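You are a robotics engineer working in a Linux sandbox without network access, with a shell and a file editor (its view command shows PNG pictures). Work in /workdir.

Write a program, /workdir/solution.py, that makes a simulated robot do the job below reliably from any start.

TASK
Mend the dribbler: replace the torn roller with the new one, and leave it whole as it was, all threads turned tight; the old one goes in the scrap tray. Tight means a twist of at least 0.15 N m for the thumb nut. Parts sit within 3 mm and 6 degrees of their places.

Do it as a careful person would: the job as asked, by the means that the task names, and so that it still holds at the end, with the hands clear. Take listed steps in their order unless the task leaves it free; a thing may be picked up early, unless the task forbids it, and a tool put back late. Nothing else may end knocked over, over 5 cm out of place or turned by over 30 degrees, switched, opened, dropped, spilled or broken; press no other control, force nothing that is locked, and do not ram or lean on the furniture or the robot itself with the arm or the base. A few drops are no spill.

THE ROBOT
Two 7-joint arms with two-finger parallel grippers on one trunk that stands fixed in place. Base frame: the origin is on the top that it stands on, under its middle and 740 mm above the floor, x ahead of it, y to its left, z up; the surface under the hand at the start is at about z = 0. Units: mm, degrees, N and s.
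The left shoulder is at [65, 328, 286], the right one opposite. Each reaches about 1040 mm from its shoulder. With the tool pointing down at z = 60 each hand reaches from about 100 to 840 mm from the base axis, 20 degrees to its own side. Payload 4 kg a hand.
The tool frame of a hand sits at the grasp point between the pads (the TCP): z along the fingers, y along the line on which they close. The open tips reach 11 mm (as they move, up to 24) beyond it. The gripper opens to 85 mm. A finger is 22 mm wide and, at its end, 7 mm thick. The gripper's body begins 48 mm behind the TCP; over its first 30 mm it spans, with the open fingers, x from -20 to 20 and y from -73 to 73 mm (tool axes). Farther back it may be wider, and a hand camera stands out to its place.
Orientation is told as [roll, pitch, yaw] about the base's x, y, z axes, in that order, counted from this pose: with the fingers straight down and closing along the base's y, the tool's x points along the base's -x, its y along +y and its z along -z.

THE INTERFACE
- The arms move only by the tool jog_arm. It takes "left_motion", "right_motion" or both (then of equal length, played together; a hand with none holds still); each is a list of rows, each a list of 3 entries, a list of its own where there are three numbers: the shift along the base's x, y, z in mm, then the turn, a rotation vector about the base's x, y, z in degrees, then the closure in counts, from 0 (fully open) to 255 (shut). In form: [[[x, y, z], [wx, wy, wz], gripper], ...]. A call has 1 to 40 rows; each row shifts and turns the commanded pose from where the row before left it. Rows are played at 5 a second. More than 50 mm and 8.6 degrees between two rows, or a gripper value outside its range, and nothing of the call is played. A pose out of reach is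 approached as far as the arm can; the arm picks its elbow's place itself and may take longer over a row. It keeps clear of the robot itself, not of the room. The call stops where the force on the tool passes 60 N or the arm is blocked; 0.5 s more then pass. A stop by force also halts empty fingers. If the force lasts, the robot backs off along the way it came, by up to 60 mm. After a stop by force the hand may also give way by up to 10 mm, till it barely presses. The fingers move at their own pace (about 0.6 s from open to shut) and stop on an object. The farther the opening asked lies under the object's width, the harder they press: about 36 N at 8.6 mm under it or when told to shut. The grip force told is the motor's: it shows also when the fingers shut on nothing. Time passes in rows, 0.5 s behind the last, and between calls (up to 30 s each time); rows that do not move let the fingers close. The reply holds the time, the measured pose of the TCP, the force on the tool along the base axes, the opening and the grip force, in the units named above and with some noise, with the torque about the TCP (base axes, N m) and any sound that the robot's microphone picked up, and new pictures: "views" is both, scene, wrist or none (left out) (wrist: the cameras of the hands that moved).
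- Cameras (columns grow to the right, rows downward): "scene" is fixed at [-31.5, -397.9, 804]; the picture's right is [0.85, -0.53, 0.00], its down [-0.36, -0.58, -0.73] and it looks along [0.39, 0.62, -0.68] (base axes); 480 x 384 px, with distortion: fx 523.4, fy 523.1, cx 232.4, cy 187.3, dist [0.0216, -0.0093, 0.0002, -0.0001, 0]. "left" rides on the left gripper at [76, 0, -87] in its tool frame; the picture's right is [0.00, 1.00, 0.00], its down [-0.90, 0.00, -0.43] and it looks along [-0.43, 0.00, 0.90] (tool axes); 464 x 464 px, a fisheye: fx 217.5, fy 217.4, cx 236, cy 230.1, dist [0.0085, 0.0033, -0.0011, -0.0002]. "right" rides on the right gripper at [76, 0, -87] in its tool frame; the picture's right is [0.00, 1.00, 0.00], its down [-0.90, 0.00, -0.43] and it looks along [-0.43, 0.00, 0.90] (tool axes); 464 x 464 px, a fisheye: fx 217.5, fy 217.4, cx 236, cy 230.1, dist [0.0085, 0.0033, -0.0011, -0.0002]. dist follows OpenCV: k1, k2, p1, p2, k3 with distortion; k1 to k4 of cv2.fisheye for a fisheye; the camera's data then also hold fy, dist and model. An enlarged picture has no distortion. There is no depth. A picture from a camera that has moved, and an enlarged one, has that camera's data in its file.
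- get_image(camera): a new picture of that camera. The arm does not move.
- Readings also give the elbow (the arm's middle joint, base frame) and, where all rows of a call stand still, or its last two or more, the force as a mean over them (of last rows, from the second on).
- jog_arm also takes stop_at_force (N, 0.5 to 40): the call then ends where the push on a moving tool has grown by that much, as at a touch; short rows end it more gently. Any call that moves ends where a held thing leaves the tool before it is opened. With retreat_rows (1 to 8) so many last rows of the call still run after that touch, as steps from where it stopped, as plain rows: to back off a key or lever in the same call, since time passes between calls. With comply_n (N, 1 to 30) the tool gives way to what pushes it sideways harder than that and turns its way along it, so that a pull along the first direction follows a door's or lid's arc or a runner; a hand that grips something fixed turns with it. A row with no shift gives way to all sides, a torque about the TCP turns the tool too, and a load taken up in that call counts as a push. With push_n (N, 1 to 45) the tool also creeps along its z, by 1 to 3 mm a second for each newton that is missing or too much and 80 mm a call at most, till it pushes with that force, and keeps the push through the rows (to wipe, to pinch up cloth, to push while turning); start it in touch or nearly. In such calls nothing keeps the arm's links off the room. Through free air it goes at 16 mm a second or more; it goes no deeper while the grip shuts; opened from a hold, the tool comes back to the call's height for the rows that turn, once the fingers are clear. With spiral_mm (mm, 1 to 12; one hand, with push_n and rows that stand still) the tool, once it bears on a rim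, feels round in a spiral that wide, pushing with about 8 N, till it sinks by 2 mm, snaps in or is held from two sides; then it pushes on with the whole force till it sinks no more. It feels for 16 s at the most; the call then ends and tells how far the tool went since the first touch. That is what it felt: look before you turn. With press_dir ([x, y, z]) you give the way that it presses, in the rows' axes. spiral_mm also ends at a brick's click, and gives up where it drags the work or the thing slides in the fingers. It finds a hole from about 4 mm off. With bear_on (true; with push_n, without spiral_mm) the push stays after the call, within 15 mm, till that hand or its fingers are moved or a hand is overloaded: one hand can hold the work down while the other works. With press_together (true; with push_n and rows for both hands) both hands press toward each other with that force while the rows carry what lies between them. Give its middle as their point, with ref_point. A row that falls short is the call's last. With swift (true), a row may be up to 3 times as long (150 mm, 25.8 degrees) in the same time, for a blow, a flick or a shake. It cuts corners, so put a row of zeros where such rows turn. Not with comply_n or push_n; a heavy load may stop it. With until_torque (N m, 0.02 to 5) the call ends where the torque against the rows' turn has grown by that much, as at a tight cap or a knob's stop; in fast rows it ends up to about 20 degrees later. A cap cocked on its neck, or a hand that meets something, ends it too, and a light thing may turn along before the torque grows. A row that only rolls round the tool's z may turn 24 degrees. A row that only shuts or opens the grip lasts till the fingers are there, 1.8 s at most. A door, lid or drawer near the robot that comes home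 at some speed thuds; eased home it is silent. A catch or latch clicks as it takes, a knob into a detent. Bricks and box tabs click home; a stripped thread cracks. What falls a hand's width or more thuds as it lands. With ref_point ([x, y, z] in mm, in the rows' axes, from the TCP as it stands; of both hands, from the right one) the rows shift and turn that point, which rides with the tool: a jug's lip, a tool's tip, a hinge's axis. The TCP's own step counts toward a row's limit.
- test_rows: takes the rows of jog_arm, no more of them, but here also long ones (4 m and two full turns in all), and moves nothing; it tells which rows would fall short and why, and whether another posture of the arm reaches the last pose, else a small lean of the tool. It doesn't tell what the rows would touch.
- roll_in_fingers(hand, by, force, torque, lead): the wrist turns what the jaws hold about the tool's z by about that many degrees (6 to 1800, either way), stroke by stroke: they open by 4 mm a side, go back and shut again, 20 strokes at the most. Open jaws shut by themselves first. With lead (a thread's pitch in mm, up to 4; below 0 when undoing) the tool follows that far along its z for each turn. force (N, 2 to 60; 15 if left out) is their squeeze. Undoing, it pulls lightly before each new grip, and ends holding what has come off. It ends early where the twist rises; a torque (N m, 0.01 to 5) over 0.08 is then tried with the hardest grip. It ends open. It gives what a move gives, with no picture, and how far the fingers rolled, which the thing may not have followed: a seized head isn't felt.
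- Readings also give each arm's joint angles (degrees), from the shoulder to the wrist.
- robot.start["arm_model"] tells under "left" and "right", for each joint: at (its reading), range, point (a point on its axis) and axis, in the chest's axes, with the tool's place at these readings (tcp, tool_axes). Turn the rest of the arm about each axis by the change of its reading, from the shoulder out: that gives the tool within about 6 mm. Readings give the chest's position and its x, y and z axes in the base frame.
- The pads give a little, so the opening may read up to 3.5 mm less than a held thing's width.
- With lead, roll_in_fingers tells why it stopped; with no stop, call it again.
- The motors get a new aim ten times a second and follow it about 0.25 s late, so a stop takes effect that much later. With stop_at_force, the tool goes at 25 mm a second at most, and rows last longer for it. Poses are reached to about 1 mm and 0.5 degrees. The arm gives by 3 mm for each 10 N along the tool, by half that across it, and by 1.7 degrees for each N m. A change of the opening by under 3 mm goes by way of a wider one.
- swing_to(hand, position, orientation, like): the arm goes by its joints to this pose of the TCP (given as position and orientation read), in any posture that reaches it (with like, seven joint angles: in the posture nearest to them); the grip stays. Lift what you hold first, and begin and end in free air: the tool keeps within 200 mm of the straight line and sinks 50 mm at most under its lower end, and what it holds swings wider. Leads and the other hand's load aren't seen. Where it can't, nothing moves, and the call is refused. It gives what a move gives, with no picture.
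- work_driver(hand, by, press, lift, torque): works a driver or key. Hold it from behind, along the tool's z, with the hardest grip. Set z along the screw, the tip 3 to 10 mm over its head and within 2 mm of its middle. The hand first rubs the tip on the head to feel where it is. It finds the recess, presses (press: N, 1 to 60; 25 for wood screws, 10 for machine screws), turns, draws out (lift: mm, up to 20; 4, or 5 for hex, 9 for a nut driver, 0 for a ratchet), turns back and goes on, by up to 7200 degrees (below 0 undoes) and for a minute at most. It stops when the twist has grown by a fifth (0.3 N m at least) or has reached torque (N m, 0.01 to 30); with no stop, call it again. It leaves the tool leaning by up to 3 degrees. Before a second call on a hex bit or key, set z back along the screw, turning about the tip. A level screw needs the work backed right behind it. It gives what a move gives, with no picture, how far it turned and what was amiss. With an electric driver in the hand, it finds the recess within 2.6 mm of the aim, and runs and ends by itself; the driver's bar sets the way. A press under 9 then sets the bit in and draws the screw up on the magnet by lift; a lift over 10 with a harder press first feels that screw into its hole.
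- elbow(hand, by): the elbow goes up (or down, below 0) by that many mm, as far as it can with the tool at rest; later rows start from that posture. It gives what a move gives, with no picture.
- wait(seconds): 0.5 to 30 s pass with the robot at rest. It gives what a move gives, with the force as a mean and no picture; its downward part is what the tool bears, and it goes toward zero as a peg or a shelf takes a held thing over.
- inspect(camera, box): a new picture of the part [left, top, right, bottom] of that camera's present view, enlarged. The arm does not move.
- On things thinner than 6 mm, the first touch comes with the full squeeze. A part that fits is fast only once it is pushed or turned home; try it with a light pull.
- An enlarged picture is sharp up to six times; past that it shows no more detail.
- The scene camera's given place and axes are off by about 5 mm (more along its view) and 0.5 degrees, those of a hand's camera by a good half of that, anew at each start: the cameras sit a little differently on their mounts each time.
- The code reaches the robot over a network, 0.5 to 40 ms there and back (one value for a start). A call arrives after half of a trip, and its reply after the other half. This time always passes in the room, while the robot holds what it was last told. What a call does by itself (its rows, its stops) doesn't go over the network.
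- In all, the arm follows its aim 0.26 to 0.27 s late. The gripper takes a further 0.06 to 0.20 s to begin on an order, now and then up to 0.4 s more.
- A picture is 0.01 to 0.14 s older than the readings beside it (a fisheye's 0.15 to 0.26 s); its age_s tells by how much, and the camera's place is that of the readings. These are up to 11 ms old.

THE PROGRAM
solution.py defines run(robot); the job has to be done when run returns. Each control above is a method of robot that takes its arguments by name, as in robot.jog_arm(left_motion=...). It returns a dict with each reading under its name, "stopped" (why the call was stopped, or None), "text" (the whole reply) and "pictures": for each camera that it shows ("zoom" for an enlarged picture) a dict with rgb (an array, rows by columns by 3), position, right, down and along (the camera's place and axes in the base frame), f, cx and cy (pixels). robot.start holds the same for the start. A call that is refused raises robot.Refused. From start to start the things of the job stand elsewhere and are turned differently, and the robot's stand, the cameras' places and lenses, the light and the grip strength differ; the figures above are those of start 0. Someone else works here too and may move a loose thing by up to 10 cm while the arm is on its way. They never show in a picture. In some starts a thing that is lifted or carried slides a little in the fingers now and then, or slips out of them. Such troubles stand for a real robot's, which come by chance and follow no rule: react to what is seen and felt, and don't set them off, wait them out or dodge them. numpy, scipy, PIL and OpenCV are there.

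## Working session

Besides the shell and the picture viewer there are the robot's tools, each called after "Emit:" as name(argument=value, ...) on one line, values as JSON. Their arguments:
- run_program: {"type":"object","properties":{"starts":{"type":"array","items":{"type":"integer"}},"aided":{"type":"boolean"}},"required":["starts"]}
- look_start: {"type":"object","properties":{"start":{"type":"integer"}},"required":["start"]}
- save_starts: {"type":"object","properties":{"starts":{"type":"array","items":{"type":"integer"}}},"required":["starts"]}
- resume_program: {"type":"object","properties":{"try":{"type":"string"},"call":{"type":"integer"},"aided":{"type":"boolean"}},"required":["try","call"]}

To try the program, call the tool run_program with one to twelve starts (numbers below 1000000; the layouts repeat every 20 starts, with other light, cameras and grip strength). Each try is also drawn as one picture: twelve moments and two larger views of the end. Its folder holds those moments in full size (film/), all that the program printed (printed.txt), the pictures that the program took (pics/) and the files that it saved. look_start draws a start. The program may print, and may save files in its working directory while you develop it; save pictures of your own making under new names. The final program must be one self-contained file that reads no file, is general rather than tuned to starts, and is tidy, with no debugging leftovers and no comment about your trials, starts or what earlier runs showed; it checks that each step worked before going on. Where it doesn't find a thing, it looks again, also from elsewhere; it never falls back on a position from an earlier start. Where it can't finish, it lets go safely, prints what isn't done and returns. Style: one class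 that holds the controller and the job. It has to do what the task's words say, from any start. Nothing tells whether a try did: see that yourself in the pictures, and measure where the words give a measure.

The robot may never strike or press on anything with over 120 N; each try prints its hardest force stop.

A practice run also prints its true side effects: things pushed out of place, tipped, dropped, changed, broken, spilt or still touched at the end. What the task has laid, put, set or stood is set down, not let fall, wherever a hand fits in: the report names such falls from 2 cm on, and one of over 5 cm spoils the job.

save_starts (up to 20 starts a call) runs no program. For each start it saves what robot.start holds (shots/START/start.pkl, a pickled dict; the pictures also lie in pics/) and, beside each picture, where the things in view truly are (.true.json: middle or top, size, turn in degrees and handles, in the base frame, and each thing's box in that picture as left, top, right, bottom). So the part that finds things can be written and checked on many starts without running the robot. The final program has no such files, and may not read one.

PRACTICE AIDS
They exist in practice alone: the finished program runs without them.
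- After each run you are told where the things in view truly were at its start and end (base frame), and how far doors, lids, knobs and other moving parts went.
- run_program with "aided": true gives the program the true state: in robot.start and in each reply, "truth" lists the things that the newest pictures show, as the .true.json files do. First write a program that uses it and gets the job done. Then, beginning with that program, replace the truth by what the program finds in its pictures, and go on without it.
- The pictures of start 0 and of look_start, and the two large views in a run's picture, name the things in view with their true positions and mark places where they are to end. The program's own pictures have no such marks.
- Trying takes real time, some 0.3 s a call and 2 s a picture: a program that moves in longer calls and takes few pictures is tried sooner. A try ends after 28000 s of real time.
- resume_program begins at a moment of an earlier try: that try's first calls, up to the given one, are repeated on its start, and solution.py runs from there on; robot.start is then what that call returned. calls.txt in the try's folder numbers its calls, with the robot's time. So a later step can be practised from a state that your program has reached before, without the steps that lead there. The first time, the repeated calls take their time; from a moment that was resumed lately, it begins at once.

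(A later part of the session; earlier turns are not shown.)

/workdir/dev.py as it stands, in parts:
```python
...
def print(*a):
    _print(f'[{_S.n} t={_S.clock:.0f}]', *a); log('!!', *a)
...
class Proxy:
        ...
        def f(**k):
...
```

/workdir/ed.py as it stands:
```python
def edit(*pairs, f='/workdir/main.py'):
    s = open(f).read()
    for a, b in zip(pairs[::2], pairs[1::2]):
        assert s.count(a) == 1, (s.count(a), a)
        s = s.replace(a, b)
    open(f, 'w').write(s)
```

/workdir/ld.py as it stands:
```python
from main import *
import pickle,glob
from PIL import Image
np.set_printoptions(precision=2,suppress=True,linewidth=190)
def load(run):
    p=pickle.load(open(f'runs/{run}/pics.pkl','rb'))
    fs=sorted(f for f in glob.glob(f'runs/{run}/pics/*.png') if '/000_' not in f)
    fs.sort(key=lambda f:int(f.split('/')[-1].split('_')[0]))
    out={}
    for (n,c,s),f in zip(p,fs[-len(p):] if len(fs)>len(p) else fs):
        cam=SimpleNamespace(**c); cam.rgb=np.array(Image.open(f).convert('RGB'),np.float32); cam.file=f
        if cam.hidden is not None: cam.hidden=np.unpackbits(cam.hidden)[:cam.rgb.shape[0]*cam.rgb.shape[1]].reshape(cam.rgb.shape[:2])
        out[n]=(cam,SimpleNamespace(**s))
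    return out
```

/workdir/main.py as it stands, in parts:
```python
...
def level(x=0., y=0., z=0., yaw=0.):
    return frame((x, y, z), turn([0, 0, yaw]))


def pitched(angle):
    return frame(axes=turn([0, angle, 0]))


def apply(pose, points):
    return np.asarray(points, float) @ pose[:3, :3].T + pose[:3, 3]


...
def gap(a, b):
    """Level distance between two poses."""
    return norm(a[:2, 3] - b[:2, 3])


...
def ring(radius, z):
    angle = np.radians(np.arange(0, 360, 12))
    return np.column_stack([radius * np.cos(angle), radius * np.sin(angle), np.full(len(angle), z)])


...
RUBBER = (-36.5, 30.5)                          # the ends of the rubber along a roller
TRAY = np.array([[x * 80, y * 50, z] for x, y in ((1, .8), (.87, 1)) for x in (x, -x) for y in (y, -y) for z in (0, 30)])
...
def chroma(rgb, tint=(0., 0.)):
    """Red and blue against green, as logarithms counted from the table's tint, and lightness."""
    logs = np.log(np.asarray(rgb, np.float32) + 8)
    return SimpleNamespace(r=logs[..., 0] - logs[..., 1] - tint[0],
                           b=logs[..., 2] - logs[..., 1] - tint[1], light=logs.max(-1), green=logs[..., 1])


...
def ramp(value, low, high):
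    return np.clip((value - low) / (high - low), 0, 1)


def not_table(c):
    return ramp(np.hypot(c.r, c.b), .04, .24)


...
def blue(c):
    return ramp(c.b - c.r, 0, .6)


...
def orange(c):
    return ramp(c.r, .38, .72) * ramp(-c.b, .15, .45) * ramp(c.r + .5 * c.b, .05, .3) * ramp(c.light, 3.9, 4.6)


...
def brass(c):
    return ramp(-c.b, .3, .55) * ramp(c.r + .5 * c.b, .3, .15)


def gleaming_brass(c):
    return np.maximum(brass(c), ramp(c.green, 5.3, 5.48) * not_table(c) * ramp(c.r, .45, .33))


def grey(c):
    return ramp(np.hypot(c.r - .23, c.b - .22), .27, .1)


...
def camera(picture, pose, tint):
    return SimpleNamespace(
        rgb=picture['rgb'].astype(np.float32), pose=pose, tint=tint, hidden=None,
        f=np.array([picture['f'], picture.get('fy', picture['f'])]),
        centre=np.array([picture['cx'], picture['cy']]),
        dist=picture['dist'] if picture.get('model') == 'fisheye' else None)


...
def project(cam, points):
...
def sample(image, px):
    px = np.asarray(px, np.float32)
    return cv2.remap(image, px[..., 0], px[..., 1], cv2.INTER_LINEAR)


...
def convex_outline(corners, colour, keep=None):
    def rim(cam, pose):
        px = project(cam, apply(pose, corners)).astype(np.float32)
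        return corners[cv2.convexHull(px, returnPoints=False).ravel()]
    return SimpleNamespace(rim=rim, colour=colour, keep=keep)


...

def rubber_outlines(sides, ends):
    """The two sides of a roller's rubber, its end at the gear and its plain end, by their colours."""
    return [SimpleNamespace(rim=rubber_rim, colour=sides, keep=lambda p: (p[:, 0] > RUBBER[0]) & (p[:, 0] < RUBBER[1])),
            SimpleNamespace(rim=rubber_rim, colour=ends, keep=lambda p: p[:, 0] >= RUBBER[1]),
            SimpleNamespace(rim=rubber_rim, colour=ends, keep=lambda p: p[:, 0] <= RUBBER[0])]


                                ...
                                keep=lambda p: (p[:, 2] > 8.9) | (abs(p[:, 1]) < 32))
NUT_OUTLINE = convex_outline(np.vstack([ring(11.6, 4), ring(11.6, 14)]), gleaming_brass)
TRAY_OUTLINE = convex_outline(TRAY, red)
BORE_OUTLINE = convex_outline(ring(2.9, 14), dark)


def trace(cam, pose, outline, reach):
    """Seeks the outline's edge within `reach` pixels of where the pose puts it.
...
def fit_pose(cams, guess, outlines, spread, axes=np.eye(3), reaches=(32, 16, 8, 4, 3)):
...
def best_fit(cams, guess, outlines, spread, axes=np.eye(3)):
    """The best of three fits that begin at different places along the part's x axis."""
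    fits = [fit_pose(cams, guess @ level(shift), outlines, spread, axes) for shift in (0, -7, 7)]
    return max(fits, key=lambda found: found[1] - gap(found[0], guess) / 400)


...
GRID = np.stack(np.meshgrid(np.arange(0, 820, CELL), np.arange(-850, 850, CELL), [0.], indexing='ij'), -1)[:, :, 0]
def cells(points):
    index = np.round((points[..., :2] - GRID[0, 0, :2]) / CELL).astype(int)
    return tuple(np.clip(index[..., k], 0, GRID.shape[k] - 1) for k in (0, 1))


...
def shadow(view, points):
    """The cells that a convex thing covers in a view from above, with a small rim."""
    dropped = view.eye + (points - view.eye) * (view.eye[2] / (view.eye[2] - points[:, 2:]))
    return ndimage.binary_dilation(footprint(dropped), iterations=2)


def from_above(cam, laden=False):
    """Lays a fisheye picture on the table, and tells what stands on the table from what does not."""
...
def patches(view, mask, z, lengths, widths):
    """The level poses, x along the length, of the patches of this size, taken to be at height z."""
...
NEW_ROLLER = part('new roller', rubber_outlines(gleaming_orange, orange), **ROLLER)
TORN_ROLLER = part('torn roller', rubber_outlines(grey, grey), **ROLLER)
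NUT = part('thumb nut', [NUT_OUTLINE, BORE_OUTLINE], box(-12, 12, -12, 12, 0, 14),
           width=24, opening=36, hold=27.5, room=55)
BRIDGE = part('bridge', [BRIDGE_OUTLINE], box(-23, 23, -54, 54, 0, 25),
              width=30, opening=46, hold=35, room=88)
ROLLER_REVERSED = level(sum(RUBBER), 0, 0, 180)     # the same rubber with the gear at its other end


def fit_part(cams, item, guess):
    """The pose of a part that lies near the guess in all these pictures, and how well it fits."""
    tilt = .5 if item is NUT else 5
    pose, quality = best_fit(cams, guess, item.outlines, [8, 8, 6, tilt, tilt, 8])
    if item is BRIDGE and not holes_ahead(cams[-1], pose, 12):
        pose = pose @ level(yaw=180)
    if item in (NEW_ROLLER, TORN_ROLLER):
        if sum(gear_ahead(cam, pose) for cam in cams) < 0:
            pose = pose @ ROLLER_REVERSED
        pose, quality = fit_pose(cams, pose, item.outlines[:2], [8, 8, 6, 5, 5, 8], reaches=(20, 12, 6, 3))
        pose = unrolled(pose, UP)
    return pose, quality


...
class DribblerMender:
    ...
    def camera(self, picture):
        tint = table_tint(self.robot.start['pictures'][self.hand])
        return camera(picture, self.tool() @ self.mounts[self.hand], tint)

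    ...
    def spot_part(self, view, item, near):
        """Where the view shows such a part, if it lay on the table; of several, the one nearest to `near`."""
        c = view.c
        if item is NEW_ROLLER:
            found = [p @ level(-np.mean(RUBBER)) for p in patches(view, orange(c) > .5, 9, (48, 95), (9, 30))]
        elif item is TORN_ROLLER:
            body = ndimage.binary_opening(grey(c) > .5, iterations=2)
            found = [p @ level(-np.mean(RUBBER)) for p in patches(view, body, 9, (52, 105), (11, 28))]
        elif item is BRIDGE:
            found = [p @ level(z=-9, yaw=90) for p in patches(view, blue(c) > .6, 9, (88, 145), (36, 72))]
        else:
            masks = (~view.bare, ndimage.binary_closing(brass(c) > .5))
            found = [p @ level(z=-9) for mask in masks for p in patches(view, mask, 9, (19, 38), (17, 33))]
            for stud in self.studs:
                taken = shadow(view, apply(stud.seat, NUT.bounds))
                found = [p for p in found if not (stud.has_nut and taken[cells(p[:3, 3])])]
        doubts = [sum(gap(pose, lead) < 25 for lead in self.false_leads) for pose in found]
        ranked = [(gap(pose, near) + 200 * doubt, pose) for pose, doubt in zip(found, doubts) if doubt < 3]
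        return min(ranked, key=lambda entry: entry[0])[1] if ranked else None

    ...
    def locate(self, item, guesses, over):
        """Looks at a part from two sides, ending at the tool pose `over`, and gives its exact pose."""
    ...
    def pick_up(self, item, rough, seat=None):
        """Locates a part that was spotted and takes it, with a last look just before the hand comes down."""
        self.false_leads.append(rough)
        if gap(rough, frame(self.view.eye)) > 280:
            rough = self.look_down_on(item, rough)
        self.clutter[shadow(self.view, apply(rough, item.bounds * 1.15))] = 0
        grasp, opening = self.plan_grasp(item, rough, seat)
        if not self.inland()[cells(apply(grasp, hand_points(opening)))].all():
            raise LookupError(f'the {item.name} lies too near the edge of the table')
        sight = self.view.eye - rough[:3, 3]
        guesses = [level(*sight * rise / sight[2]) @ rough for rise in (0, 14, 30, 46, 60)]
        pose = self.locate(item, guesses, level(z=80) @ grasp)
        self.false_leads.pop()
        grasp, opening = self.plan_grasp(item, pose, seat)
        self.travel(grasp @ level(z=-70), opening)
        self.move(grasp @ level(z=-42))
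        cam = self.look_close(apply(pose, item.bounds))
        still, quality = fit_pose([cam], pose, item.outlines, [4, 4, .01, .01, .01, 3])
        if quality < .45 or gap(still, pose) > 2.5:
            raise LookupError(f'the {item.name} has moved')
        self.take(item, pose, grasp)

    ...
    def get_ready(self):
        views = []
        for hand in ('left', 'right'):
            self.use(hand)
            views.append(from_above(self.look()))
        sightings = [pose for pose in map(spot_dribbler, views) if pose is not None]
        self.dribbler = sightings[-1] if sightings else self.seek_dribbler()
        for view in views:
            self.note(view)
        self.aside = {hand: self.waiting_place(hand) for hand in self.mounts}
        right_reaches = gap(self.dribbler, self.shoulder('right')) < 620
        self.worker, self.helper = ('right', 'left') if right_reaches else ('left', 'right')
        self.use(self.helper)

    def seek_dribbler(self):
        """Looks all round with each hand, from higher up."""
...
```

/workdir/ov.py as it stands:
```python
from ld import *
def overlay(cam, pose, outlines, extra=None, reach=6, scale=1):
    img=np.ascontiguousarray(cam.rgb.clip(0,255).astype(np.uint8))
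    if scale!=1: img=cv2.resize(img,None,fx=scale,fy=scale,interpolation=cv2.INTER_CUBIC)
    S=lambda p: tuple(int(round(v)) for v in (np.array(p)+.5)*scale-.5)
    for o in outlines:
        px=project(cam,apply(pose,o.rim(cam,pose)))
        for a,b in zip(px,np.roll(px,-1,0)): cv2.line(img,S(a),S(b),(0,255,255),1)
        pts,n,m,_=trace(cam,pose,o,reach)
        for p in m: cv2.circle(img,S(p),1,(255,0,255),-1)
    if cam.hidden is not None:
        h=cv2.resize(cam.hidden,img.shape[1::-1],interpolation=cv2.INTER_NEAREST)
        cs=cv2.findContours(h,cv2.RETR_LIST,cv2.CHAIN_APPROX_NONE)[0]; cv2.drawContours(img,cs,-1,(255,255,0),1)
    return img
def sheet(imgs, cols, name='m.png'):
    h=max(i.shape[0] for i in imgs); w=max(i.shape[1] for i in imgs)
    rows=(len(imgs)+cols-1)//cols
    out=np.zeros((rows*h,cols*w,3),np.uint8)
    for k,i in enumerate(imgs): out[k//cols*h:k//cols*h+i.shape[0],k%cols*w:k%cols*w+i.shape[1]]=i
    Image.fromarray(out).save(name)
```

View /workdir/m.png

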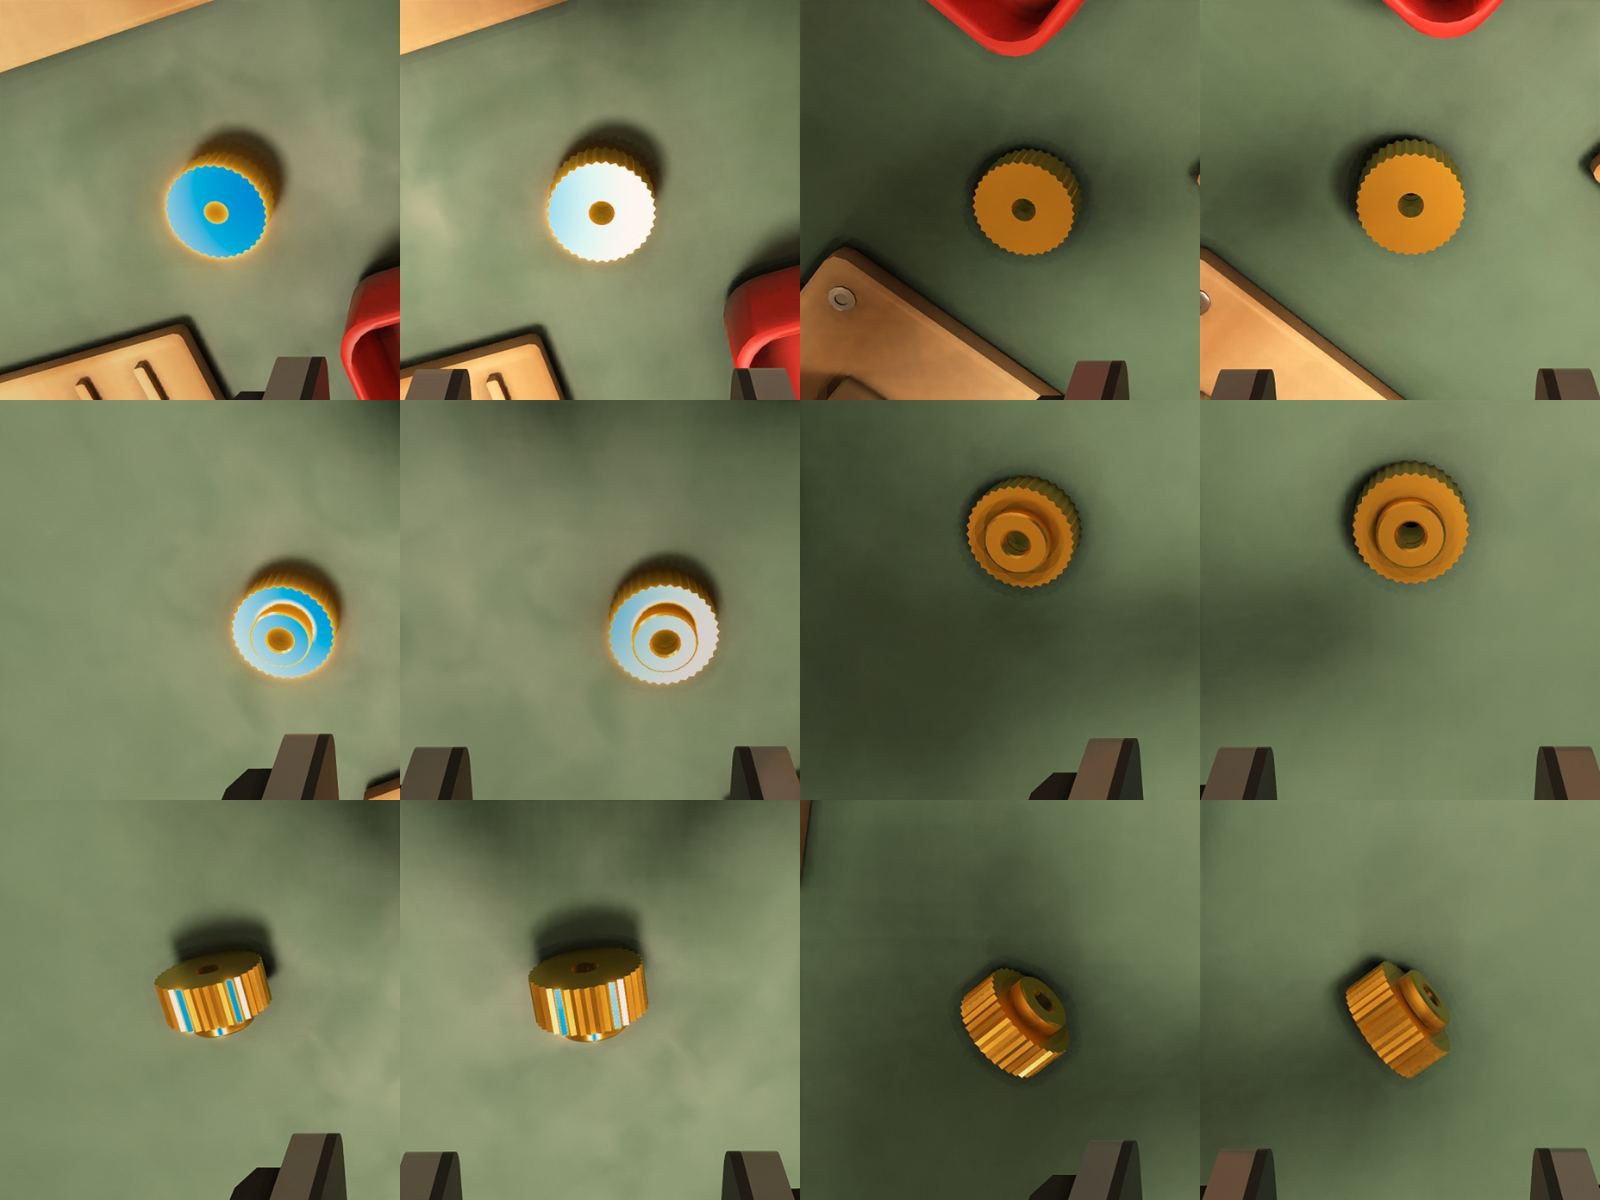

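```bash
cd /workdir && cat > e5.py <<'E'
from ed import edit
s = open('main.py').read()
def between(a, b):
    i = s.index(a); return s[i:s.index(b, i)]
edit(
"""NUT_OUTLINE = convex_outline(np.vstack([ring(11.6, 4), ring(11.6, 14)]), gleaming_brass)
TRAY_OUTLINE = convex_outline(TRAY, red)
BORE_OUTLINE = convex_outline(ring(2.9, 14), dark)
""", """TRAY_OUTLINE = convex_outline(TRAY, red)
NUT_OUTLINE = convex_outline(np.vstack([ring(6.9, 0), ring(11.6, 4), ring(11.6, 14)]), gleaming_brass,
                             keep=lambda p: abs(p[:, 2] - 2) > 1.9)
BORE_OUTLINE = SimpleNamespace(rim=bore_rim, colour=dark, keep=None)
""",
"def rubber_outlines(sides, ends):",
'''def bore_rim(cam, pose):
    """The mouth of a nut's bore that faces the camera."""
    return ring(2.9, 14 if apply(inv(pose), cam.pose[:3, 3])[2] > 7 else 0)


def rubber_outlines(sides, ends):''',
"""ROLLER_REVERSED = level(sum(RUBBER), 0, 0, 180)     # the same rubber with the gear at its other end
""", """ROLLER_REVERSED = level(sum(RUBBER), 0, 0, 180)     # the same rubber with the gear at its other end
NUT_REVERSED = level(z=18) @ pitched(180)           # the same knurl with the boss on its other side
NUT_ON_RIM = level(z=12) @ pitched(90) @ level(z=-9)
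""",
between("def fit_part(cams, item, guess):", "    if item is BRIDGE and not holes_ahead"),
'''def sightings(view, item):
    """Where the view shows something like this part, if it lay on the table."""
    c = view.c
    if item is NEW_ROLLER:
        return [p @ level(-np.mean(RUBBER)) for p in patches(view, orange(c) > .5, 9, (48, 95), (9, 30))]
    if item is TORN_ROLLER:
        body = ndimage.binary_opening(grey(c) > .5, iterations=2)
        return [p @ level(-np.mean(RUBBER)) for p in patches(view, body, 9, (52, 105), (11, 28))]
    if item is BRIDGE:
        return [p @ level(z=-9, yaw=90) for p in patches(view, blue(c) > .6, 9, (88, 145), (36, 72))]
    masks = (~view.bare, ndimage.binary_closing(brass(c) > .5))
    return [p @ level(z=-9) for mask in masks for p in patches(view, mask, 9, (19, 38), (11, 33))]


def guesses_from(eye, item, sighting):
    """The poses that a part may have, the likeliest first, if it was sighted so from this eye."""
    sight = eye - sighting[:3, 3]
    poses = [level(*sight * rise / sight[2]) @ sighting for rise in (0, 14, 30, 46, 60)]
    if item is NUT:
        poses += [pose @ level(yaw=yaw) @ NUT_ON_RIM for pose in poses[:2] for yaw in range(0, 180, 30)]
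    return poses


def fit_part(cams, item, guess):
    """The pose of a part that lies near the guess in all these pictures, and how well it fits."""
    spread = [8, 8, 6, .5, .5, 15] if item is NUT else [8, 8, 6, 5, 5, 8]
    pose, quality = best_fit(cams, guess, item.outlines, spread)
    if item is NUT:
        fits = [fit_pose(cams, pose @ way_up, item.outlines, spread) for way_up in (np.eye(4), NUT_REVERSED)]
        pose, quality = max(fits, key=lambda found: found[1])
''',
"item.outlines[:2], [8, 8, 6, 5, 5, 8], reaches", "item.outlines[:2], spread, reaches",
between("        c = view.c\n        if item is NEW_ROLLER:", "        doubts = ["),
'''        found = sightings(view, item)
        for stud in self.studs:
            if item is NUT and stud.has_nut:
                taken = shadow(view, apply(stud.seat, NUT.bounds))
                found = [pose for pose in found if not taken[cells(pose[:3, 3])]]
''',
"""        sight = self.view.eye - rough[:3, 3]
        guesses = [level(*sight * rise / sight[2]) @ rough for rise in (0, 14, 30, 46, 60)]
        pose = self.locate(item, guesses, level(z=80) @ grasp)
""", """        pose = self.locate(item, guesses_from(self.view.eye, item, rough), level(z=80) @ grasp)
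""",
"""        sightings = [pose for pose in map(spot_dribbler, views) if pose is not None]
        self.dribbler = sightings[-1] if sightings else self.seek_dribbler()
""", """        seen = [pose for pose in map(spot_dribbler, views) if pose is not None]
        self.dribbler = seen[-1] if seen else self.seek_dribbler()
""",
)
E
python3 e5.py && cat > t19.py <<'E'
from ov import *
import time,sys
D=load('017_start12')
ims=[]
for pair,sv in (((74,77),86),((80,83),86),((101,104),113),((107,110),113),((127,130),139),((133,136),139)):
    cam,s=D[sv]; view=from_above(cam)
    T=[t for t in s.truth if 'nut' in t['name'] and t['centre'][2]<30][0]
    c=level(*T['centre'])
    r=min(sightings(view,NUT),key=lambda p:gap(p,c))
    cams=[D[n][0] for n in pair]
    t=time.time(); fits=[fit_part(cams,NUT,g) for g in guesses_from(view.eye,NUT,r)]
    print(T['centre'],T['tilt'],'rough',r[:3,3],f'{time.time()-t:.1f}s')
    print('  ',' '.join(f"{q:.2f}/{np.degrees(np.arccos(p[2,2])):.0f}" for p,q in fits))
    p,q=max(fits,key=lambda f:f[1]); print('   best',apply(p,[0,0,7]),p[:3,2],'flipped q',fit_pose(cams,p@NUT_REVERSED,NUT.outlines,[8,8,6,.5,.5,15])[1])
    ims+=[cv2.resize(overlay(c,p,NUT.outlines),(400,400)) for c in cams]
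sheet(ims,4)
E
python3 t19.py
```

```text
[460.0, -211.0, 7.0] 0 rough [ 461.03 -210.72    0.  ] 10.3s
   0.51/1 0.50/1 0.36/0 0.28/1 0.06/180 0.28/90 0.34/90 0.26/91 0.19/89 0.27/90 0.25/91 0.18/90 0.23/90 0.18/90 0.24/91 0.18/91 0.18/91
   best [ 460.06 -210.32    7.66] [ 0.02 -0.01  1.  ] flipped q 0.41904761904761906
[460.0, -211.0, 7.0] 0 rough [ 461.03 -210.72    0.  ] 9.5s
   0.93/0 0.95/0 0.95/0 0.04/180 0.00/0 0.29/90 0.28/91 0.33/91 0.32/89 0.34/89 0.33/90 0.29/90 0.29/91 0.30/91 0.30/90 0.34/89 0.33/90
   best [ 460.76 -210.76    8.32] [-0.01 -0.    1.  ] flipped q 0.7987616099071208
[360.0, -279.0, 7.0] 180 rough [330.42 -75.23   0.  ] 14.2s
   0.00/0 0.00/0 0.00/0 0.00/0 0.00/0 0.00/90 0.00/90 0.00/90 0.00/90 0.00/90 0.00/90 0.00/90 0.00/90 0.00/90 0.00/90 0.00/90 0.00/90
   best [330.42 -75.23   7.  ] [0. 0. 1.] flipped q 0.0
[360.0, -279.0, 7.0] 180 rough [330.42 -75.23   0.  ] 9.5s
   0.00/0 0.00/0 0.00/0 0.00/0 0.00/0 0.00/90 0.00/90 0.00/90 0.00/90 0.00/90 0.00/90 0.00/90 0.00/90 0.00/90 0.00/90 0.00/90 0.00/90
   best [330.42 -75.23   7.  ] [0. 0. 1.] flipped q 0.0
[348.0, -357.0, 12.0] 90 rough [ 347.54 -356.5     0.  ] 11.2s
   0.33/179 0.27/1 0.34/1 0.25/179 0.10/0 0.26/90 0.31/90 0.79/91 0.79/91 0.79/91 0.78/91 0.23/92 0.31/92 0.79/91 0.79/91 0.80/91 0.78/91
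   best [ 347.76 -356.51   13.33] [-0.23  0.97 -0.02] flipped q 0.41509433962264153
[348.0, -357.0, 12.0] 90 rough [ 347.54 -356.5     0.  ] 10.2s
   0.28/179 0.34/179 0.34/0 0.00/0 0.00/0 0.28/91 0.22/90 0.88/89 0.87/89 0.88/89 0.27/91 0.26/91 0.19/90 0.88/89 0.88/89 0.88/89 0.30/91
   best [ 348.19 -357.33   13.91] [-0.22  0.97  0.02] flipped q 0.5074074074074074
```

View /workdir/m.png

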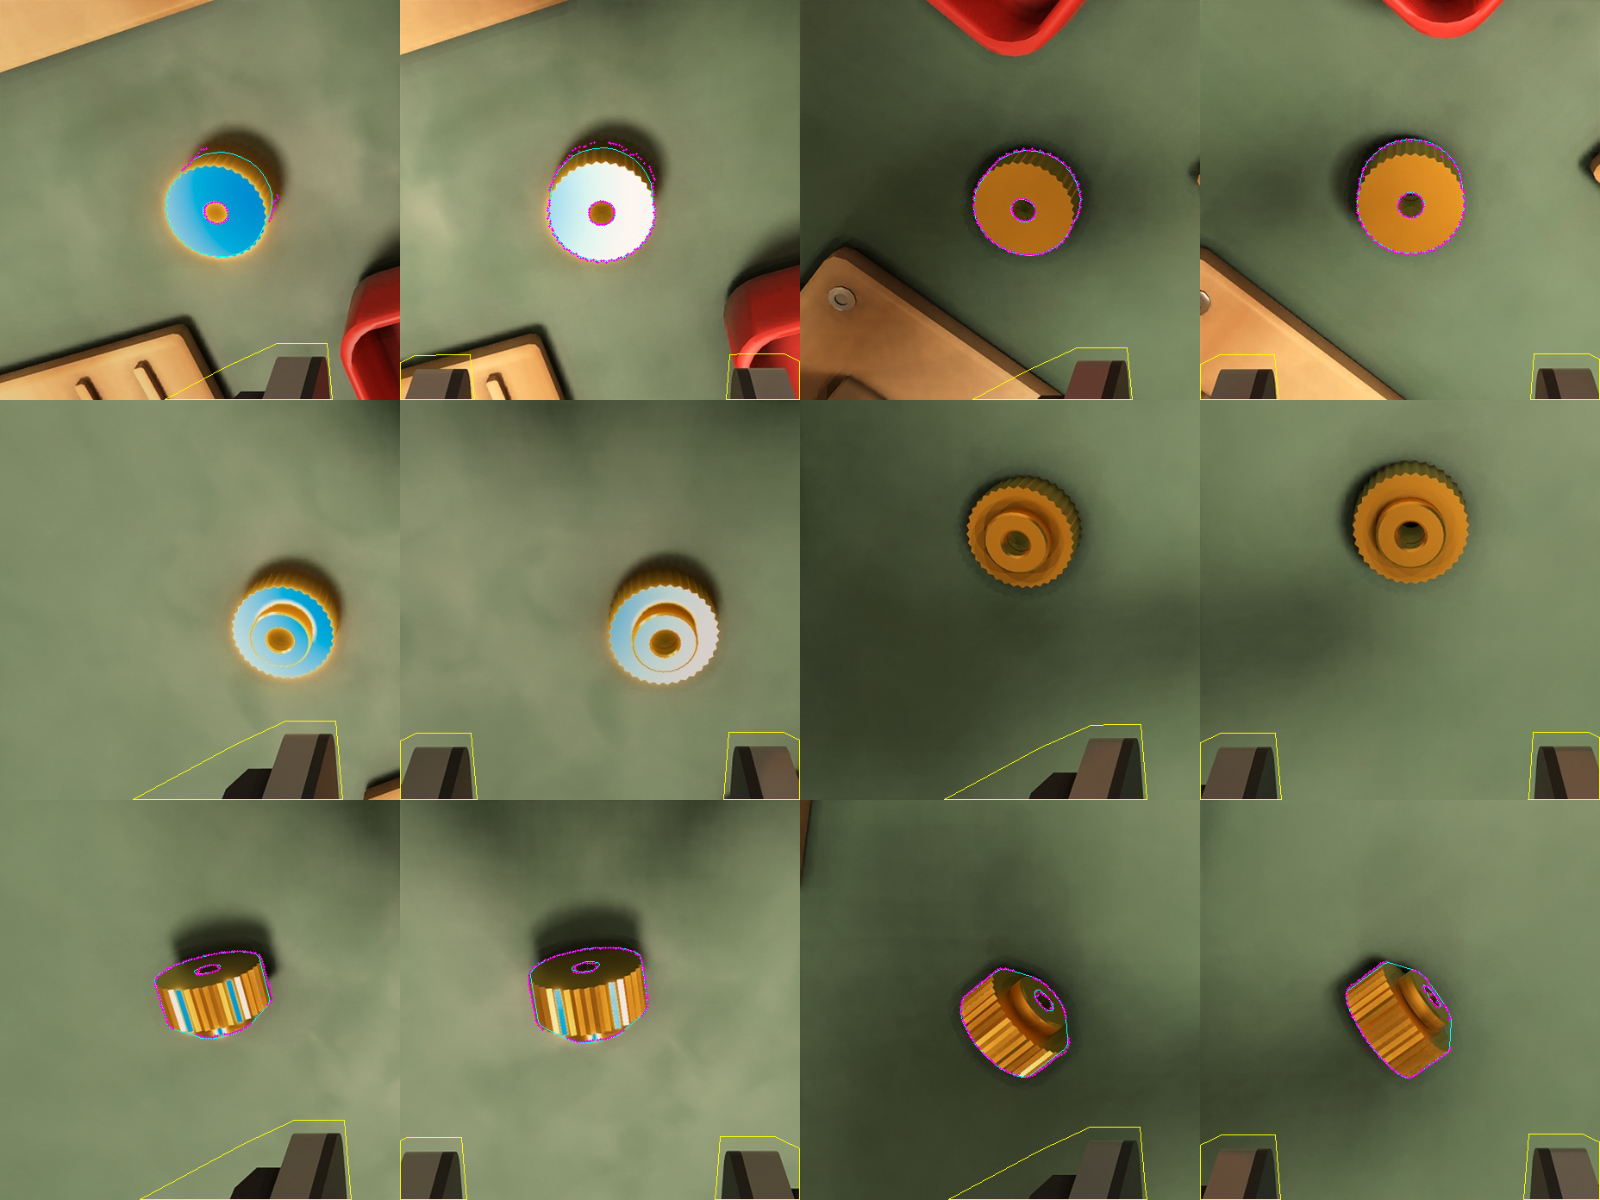

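```bash
cd /workdir && cat > t20.py <<'E'
from ov import *
D=load('017_start12')
cam,s=D[113]; view=from_above(cam)
T=[t for t in s.truth if 'nut' in t['name'] and t['centre'][2]<30][0]
i,j=cells(np.array(T['centre']))
w=sample(cam.rgb,project(cam,GRID)).astype(np.uint8)
sl=np.s_[i-50:i+50,j-50:j+50]
g=lambda m: np.repeat((m[sl]*255).astype(np.uint8)[...,None],3,2)
ims=[cv2.resize(x,(400,400),interpolation=cv2.INTER_NEAREST) for x in (w[sl],g(view.bare),g(view.table),g(brass(view.c)))]
ims.append(cv2.resize(cam.rgb.astype(np.uint8),(400,400)))
c=D[74][0]; ch=chroma(c.rgb,c.tint)
ims+= [cv2.resize(np.repeat((gleaming_brass(ch)*255).astype(np.uint8)[...,None],3,2),(400,400))]
print(c.rgb.shape); k=c.rgb.shape[0]/400
for x,y in ((180,205),(200,230),(250,215),(235,175),(240,140),(160,230),(165,230),(100,300)): print(c.rgb[int(y*k),int(x*k)], ch.r[int(y*k),int(x*k)], ch.b[int(y*k),int(x*k)])
sheet(ims,4)
E
python3 t20.py
```

```text
(464, 464, 3)
[103. 188. 219.] -0.46540022 0.44107485
[ 68. 182. 219.] -0.81310654 0.47216558
[  0. 145. 210.] -2.8478122 0.64829683
[  1. 149. 209.] -2.755837 0.6178913
[62. 48. 23.] 0.3263278 -0.29712486
[162. 152. 108.] 0.16380882 -0.027344227
[175. 155. 105.] 0.21892023 -0.072122574
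[134. 142. 107.] 0.048376083 0.02853632
```

View /workdir/m.png

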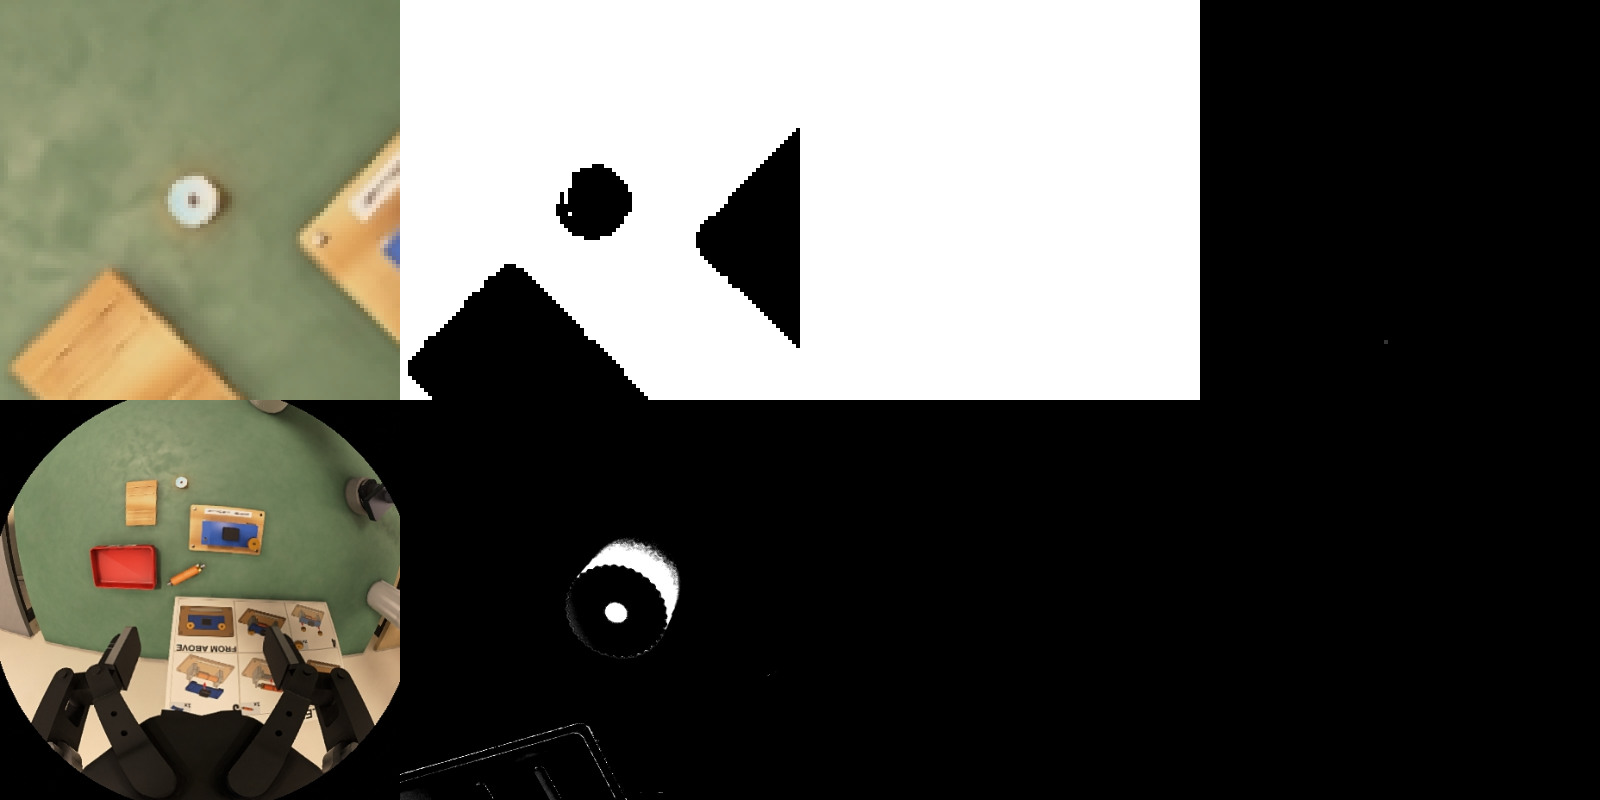

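```bash
cd /workdir && cat > mk1.py <<'E'
from ld import *
import os,sys
N=[];S=[]
for run in sorted(os.listdir('runs')):
    if run<'011' or not os.path.exists(f'runs/{run}/pics.pkl'): continue
    try: D=load(run)
    except Exception as e: print(run,e); continue
    log=open(f'runs/{run}/log.txt').read().split('\n')
    ctx={}
    last=''
    for l in log:
        t=l.strip()
        if t.startswith('> '): last=t
        if t.startswith('#') and ('inspect' in t or 'get_image' in t): ctx[int(t[1:].split()[0])]=last
    for n,(c,s) in D.items():
        nuts=[t for t in s.truth if 'nut' in t['name']]
        c.rgb=c.rgb.astype(np.uint8)
        if c.dist is not None:
            if not s.load and s.dribbler is not None: S.append((run,n,c,s))
            continue
        k=ctx.get(n,'')
        if ('thumb nut' in k and ('locate' in k or 'plan_grasp' in k)) or ('measure_load' in k and s.load=='thumb nut') or (run.startswith('017') and n>65):
            if not nuts: continue
            t=min(nuts,key=lambda t:norm(project(c,t['centre'])-232))
            if norm(project(c,t['centre'])-232)<190: N.append((run,n,c,s,t))
print(len(N),len(S)); pickle.dump((N,S),open('set1.pkl','wb'))
E
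python3 mk1.py; python3 - <<'E'
from ed import edit
edit("""    return np.maximum(brass(c), ramp(c.green, 5.3, 5.48) * not_table(c) * ramp(c.r, .45, .33))
""", """    white = ramp(c.green, 5.3, 5.48) * not_table(c) * ramp(c.r, .45, .33)
    bluish = ramp(c.green, 4.75, 4.95) * ramp(c.light, 5.1, 5.3) * ramp(c.b - c.r, .1, .35)
    return np.maximum(brass(c), np.maximum(white, bluish))
""")
E
cat > t21.py <<'E'
from ov import *
import main
N,S=pickle.load(open('set1.pkl','rb'))
top=convex_outline(np.vstack([ring(11.6,4),ring(11.6,14)]),gleaming_brass,keep=lambda p:p[:,2]>13.9)
R=[]
for run,n,c,s,t in N:
    if t['tilt']>30: continue
    c.rgb=c.rgb.astype(np.float32)
    g=level(*t['centre'])@level(z=-7)
    p,q=best_fit([c],g,NUT.outlines,[4,4,1,.1,.1,.1]); p2,q2=best_fit([c],g,[top,BORE_OUTLINE],[4,4,1,.1,.1,.1])
    R.append((q,q2,run,n,c,p,s.load,(p-g)[:3,3],(p2-g)[:3,3]))
R.sort(key=lambda r:r[0])
print(len(R),np.percentile([r[0] for r in R],[0,5,25,50]),np.percentile([r[1] for r in R],[0,5,25,50]))
for r in R[:12]: print(f'{r[0]:.2f} {r[1]:.2f}',r[2:4],r[6:])
sheet([cv2.resize(overlay(r[4],r[5],NUT.outlines),(400,400)) for r in R[:12]],4)
E
python3 t21.py
```

```text
192 275
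184 [0.44 0.65 0.79 0.98] [0.65 0.91 0.97 0.99]
0.44 0.79 ('016_start5', 261) (None, array([-1.1 ,  0.33, -2.25]), array([-0.2 , -0.59,  1.16]))
0.50 0.71 ('015_start5', 236) ('thumb nut', array([-0.76,  0.65,  0.53]), array([-0.92,  0.7 ,  0.74]))
0.51 0.79 ('016_start5', 248) (None, array([-0.84,  0.09, -1.68]), array([-0.15, -0.59,  0.94]))
0.53 0.65 ('015_start7', 234) ('thumb nut', array([-0.18,  0.4 ,  1.41]), array([0.04, 0.35, 1.13]))
0.63 0.89 ('015_start14', 237) ('thumb nut', array([-0.89,  0.42,  1.54]), array([-0.82,  0.41,  1.46]))
0.64 0.99 ('015_start5', 305) (None, array([-0.02,  0.7 ,  1.11]), array([-0.01,  0.62,  0.98]))
0.64 0.90 ('013_start3', 230) ('thumb nut', array([-0.12,  0.13,  0.06]), array([-0.3 ,  0.16,  0.28]))
0.64 0.97 ('015_start5', 331) (None, array([-0.09,  0.22,  0.96]), array([-0.15,  0.27,  1.07]))
0.64 0.98 ('015_start5', 344) (None, array([0.11, 0.49, 0.83]), array([0.04, 0.57, 1.02]))
0.65 0.93 ('011_start0', 258) ('thumb nut', array([-0.02,  0.4 ,  0.64]), array([-0.06,  0.4 ,  0.69]))
0.65 0.97 ('015_start5', 334) (None, array([ 0.37, -0.  , -0.05]), array([-0.04,  0.23,  0.92]))
0.65 0.99 ('015_start5', 318) (None, array([-0.01,  0.45,  0.7 ]), array([-0.05,  0.44,  0.68]))
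```

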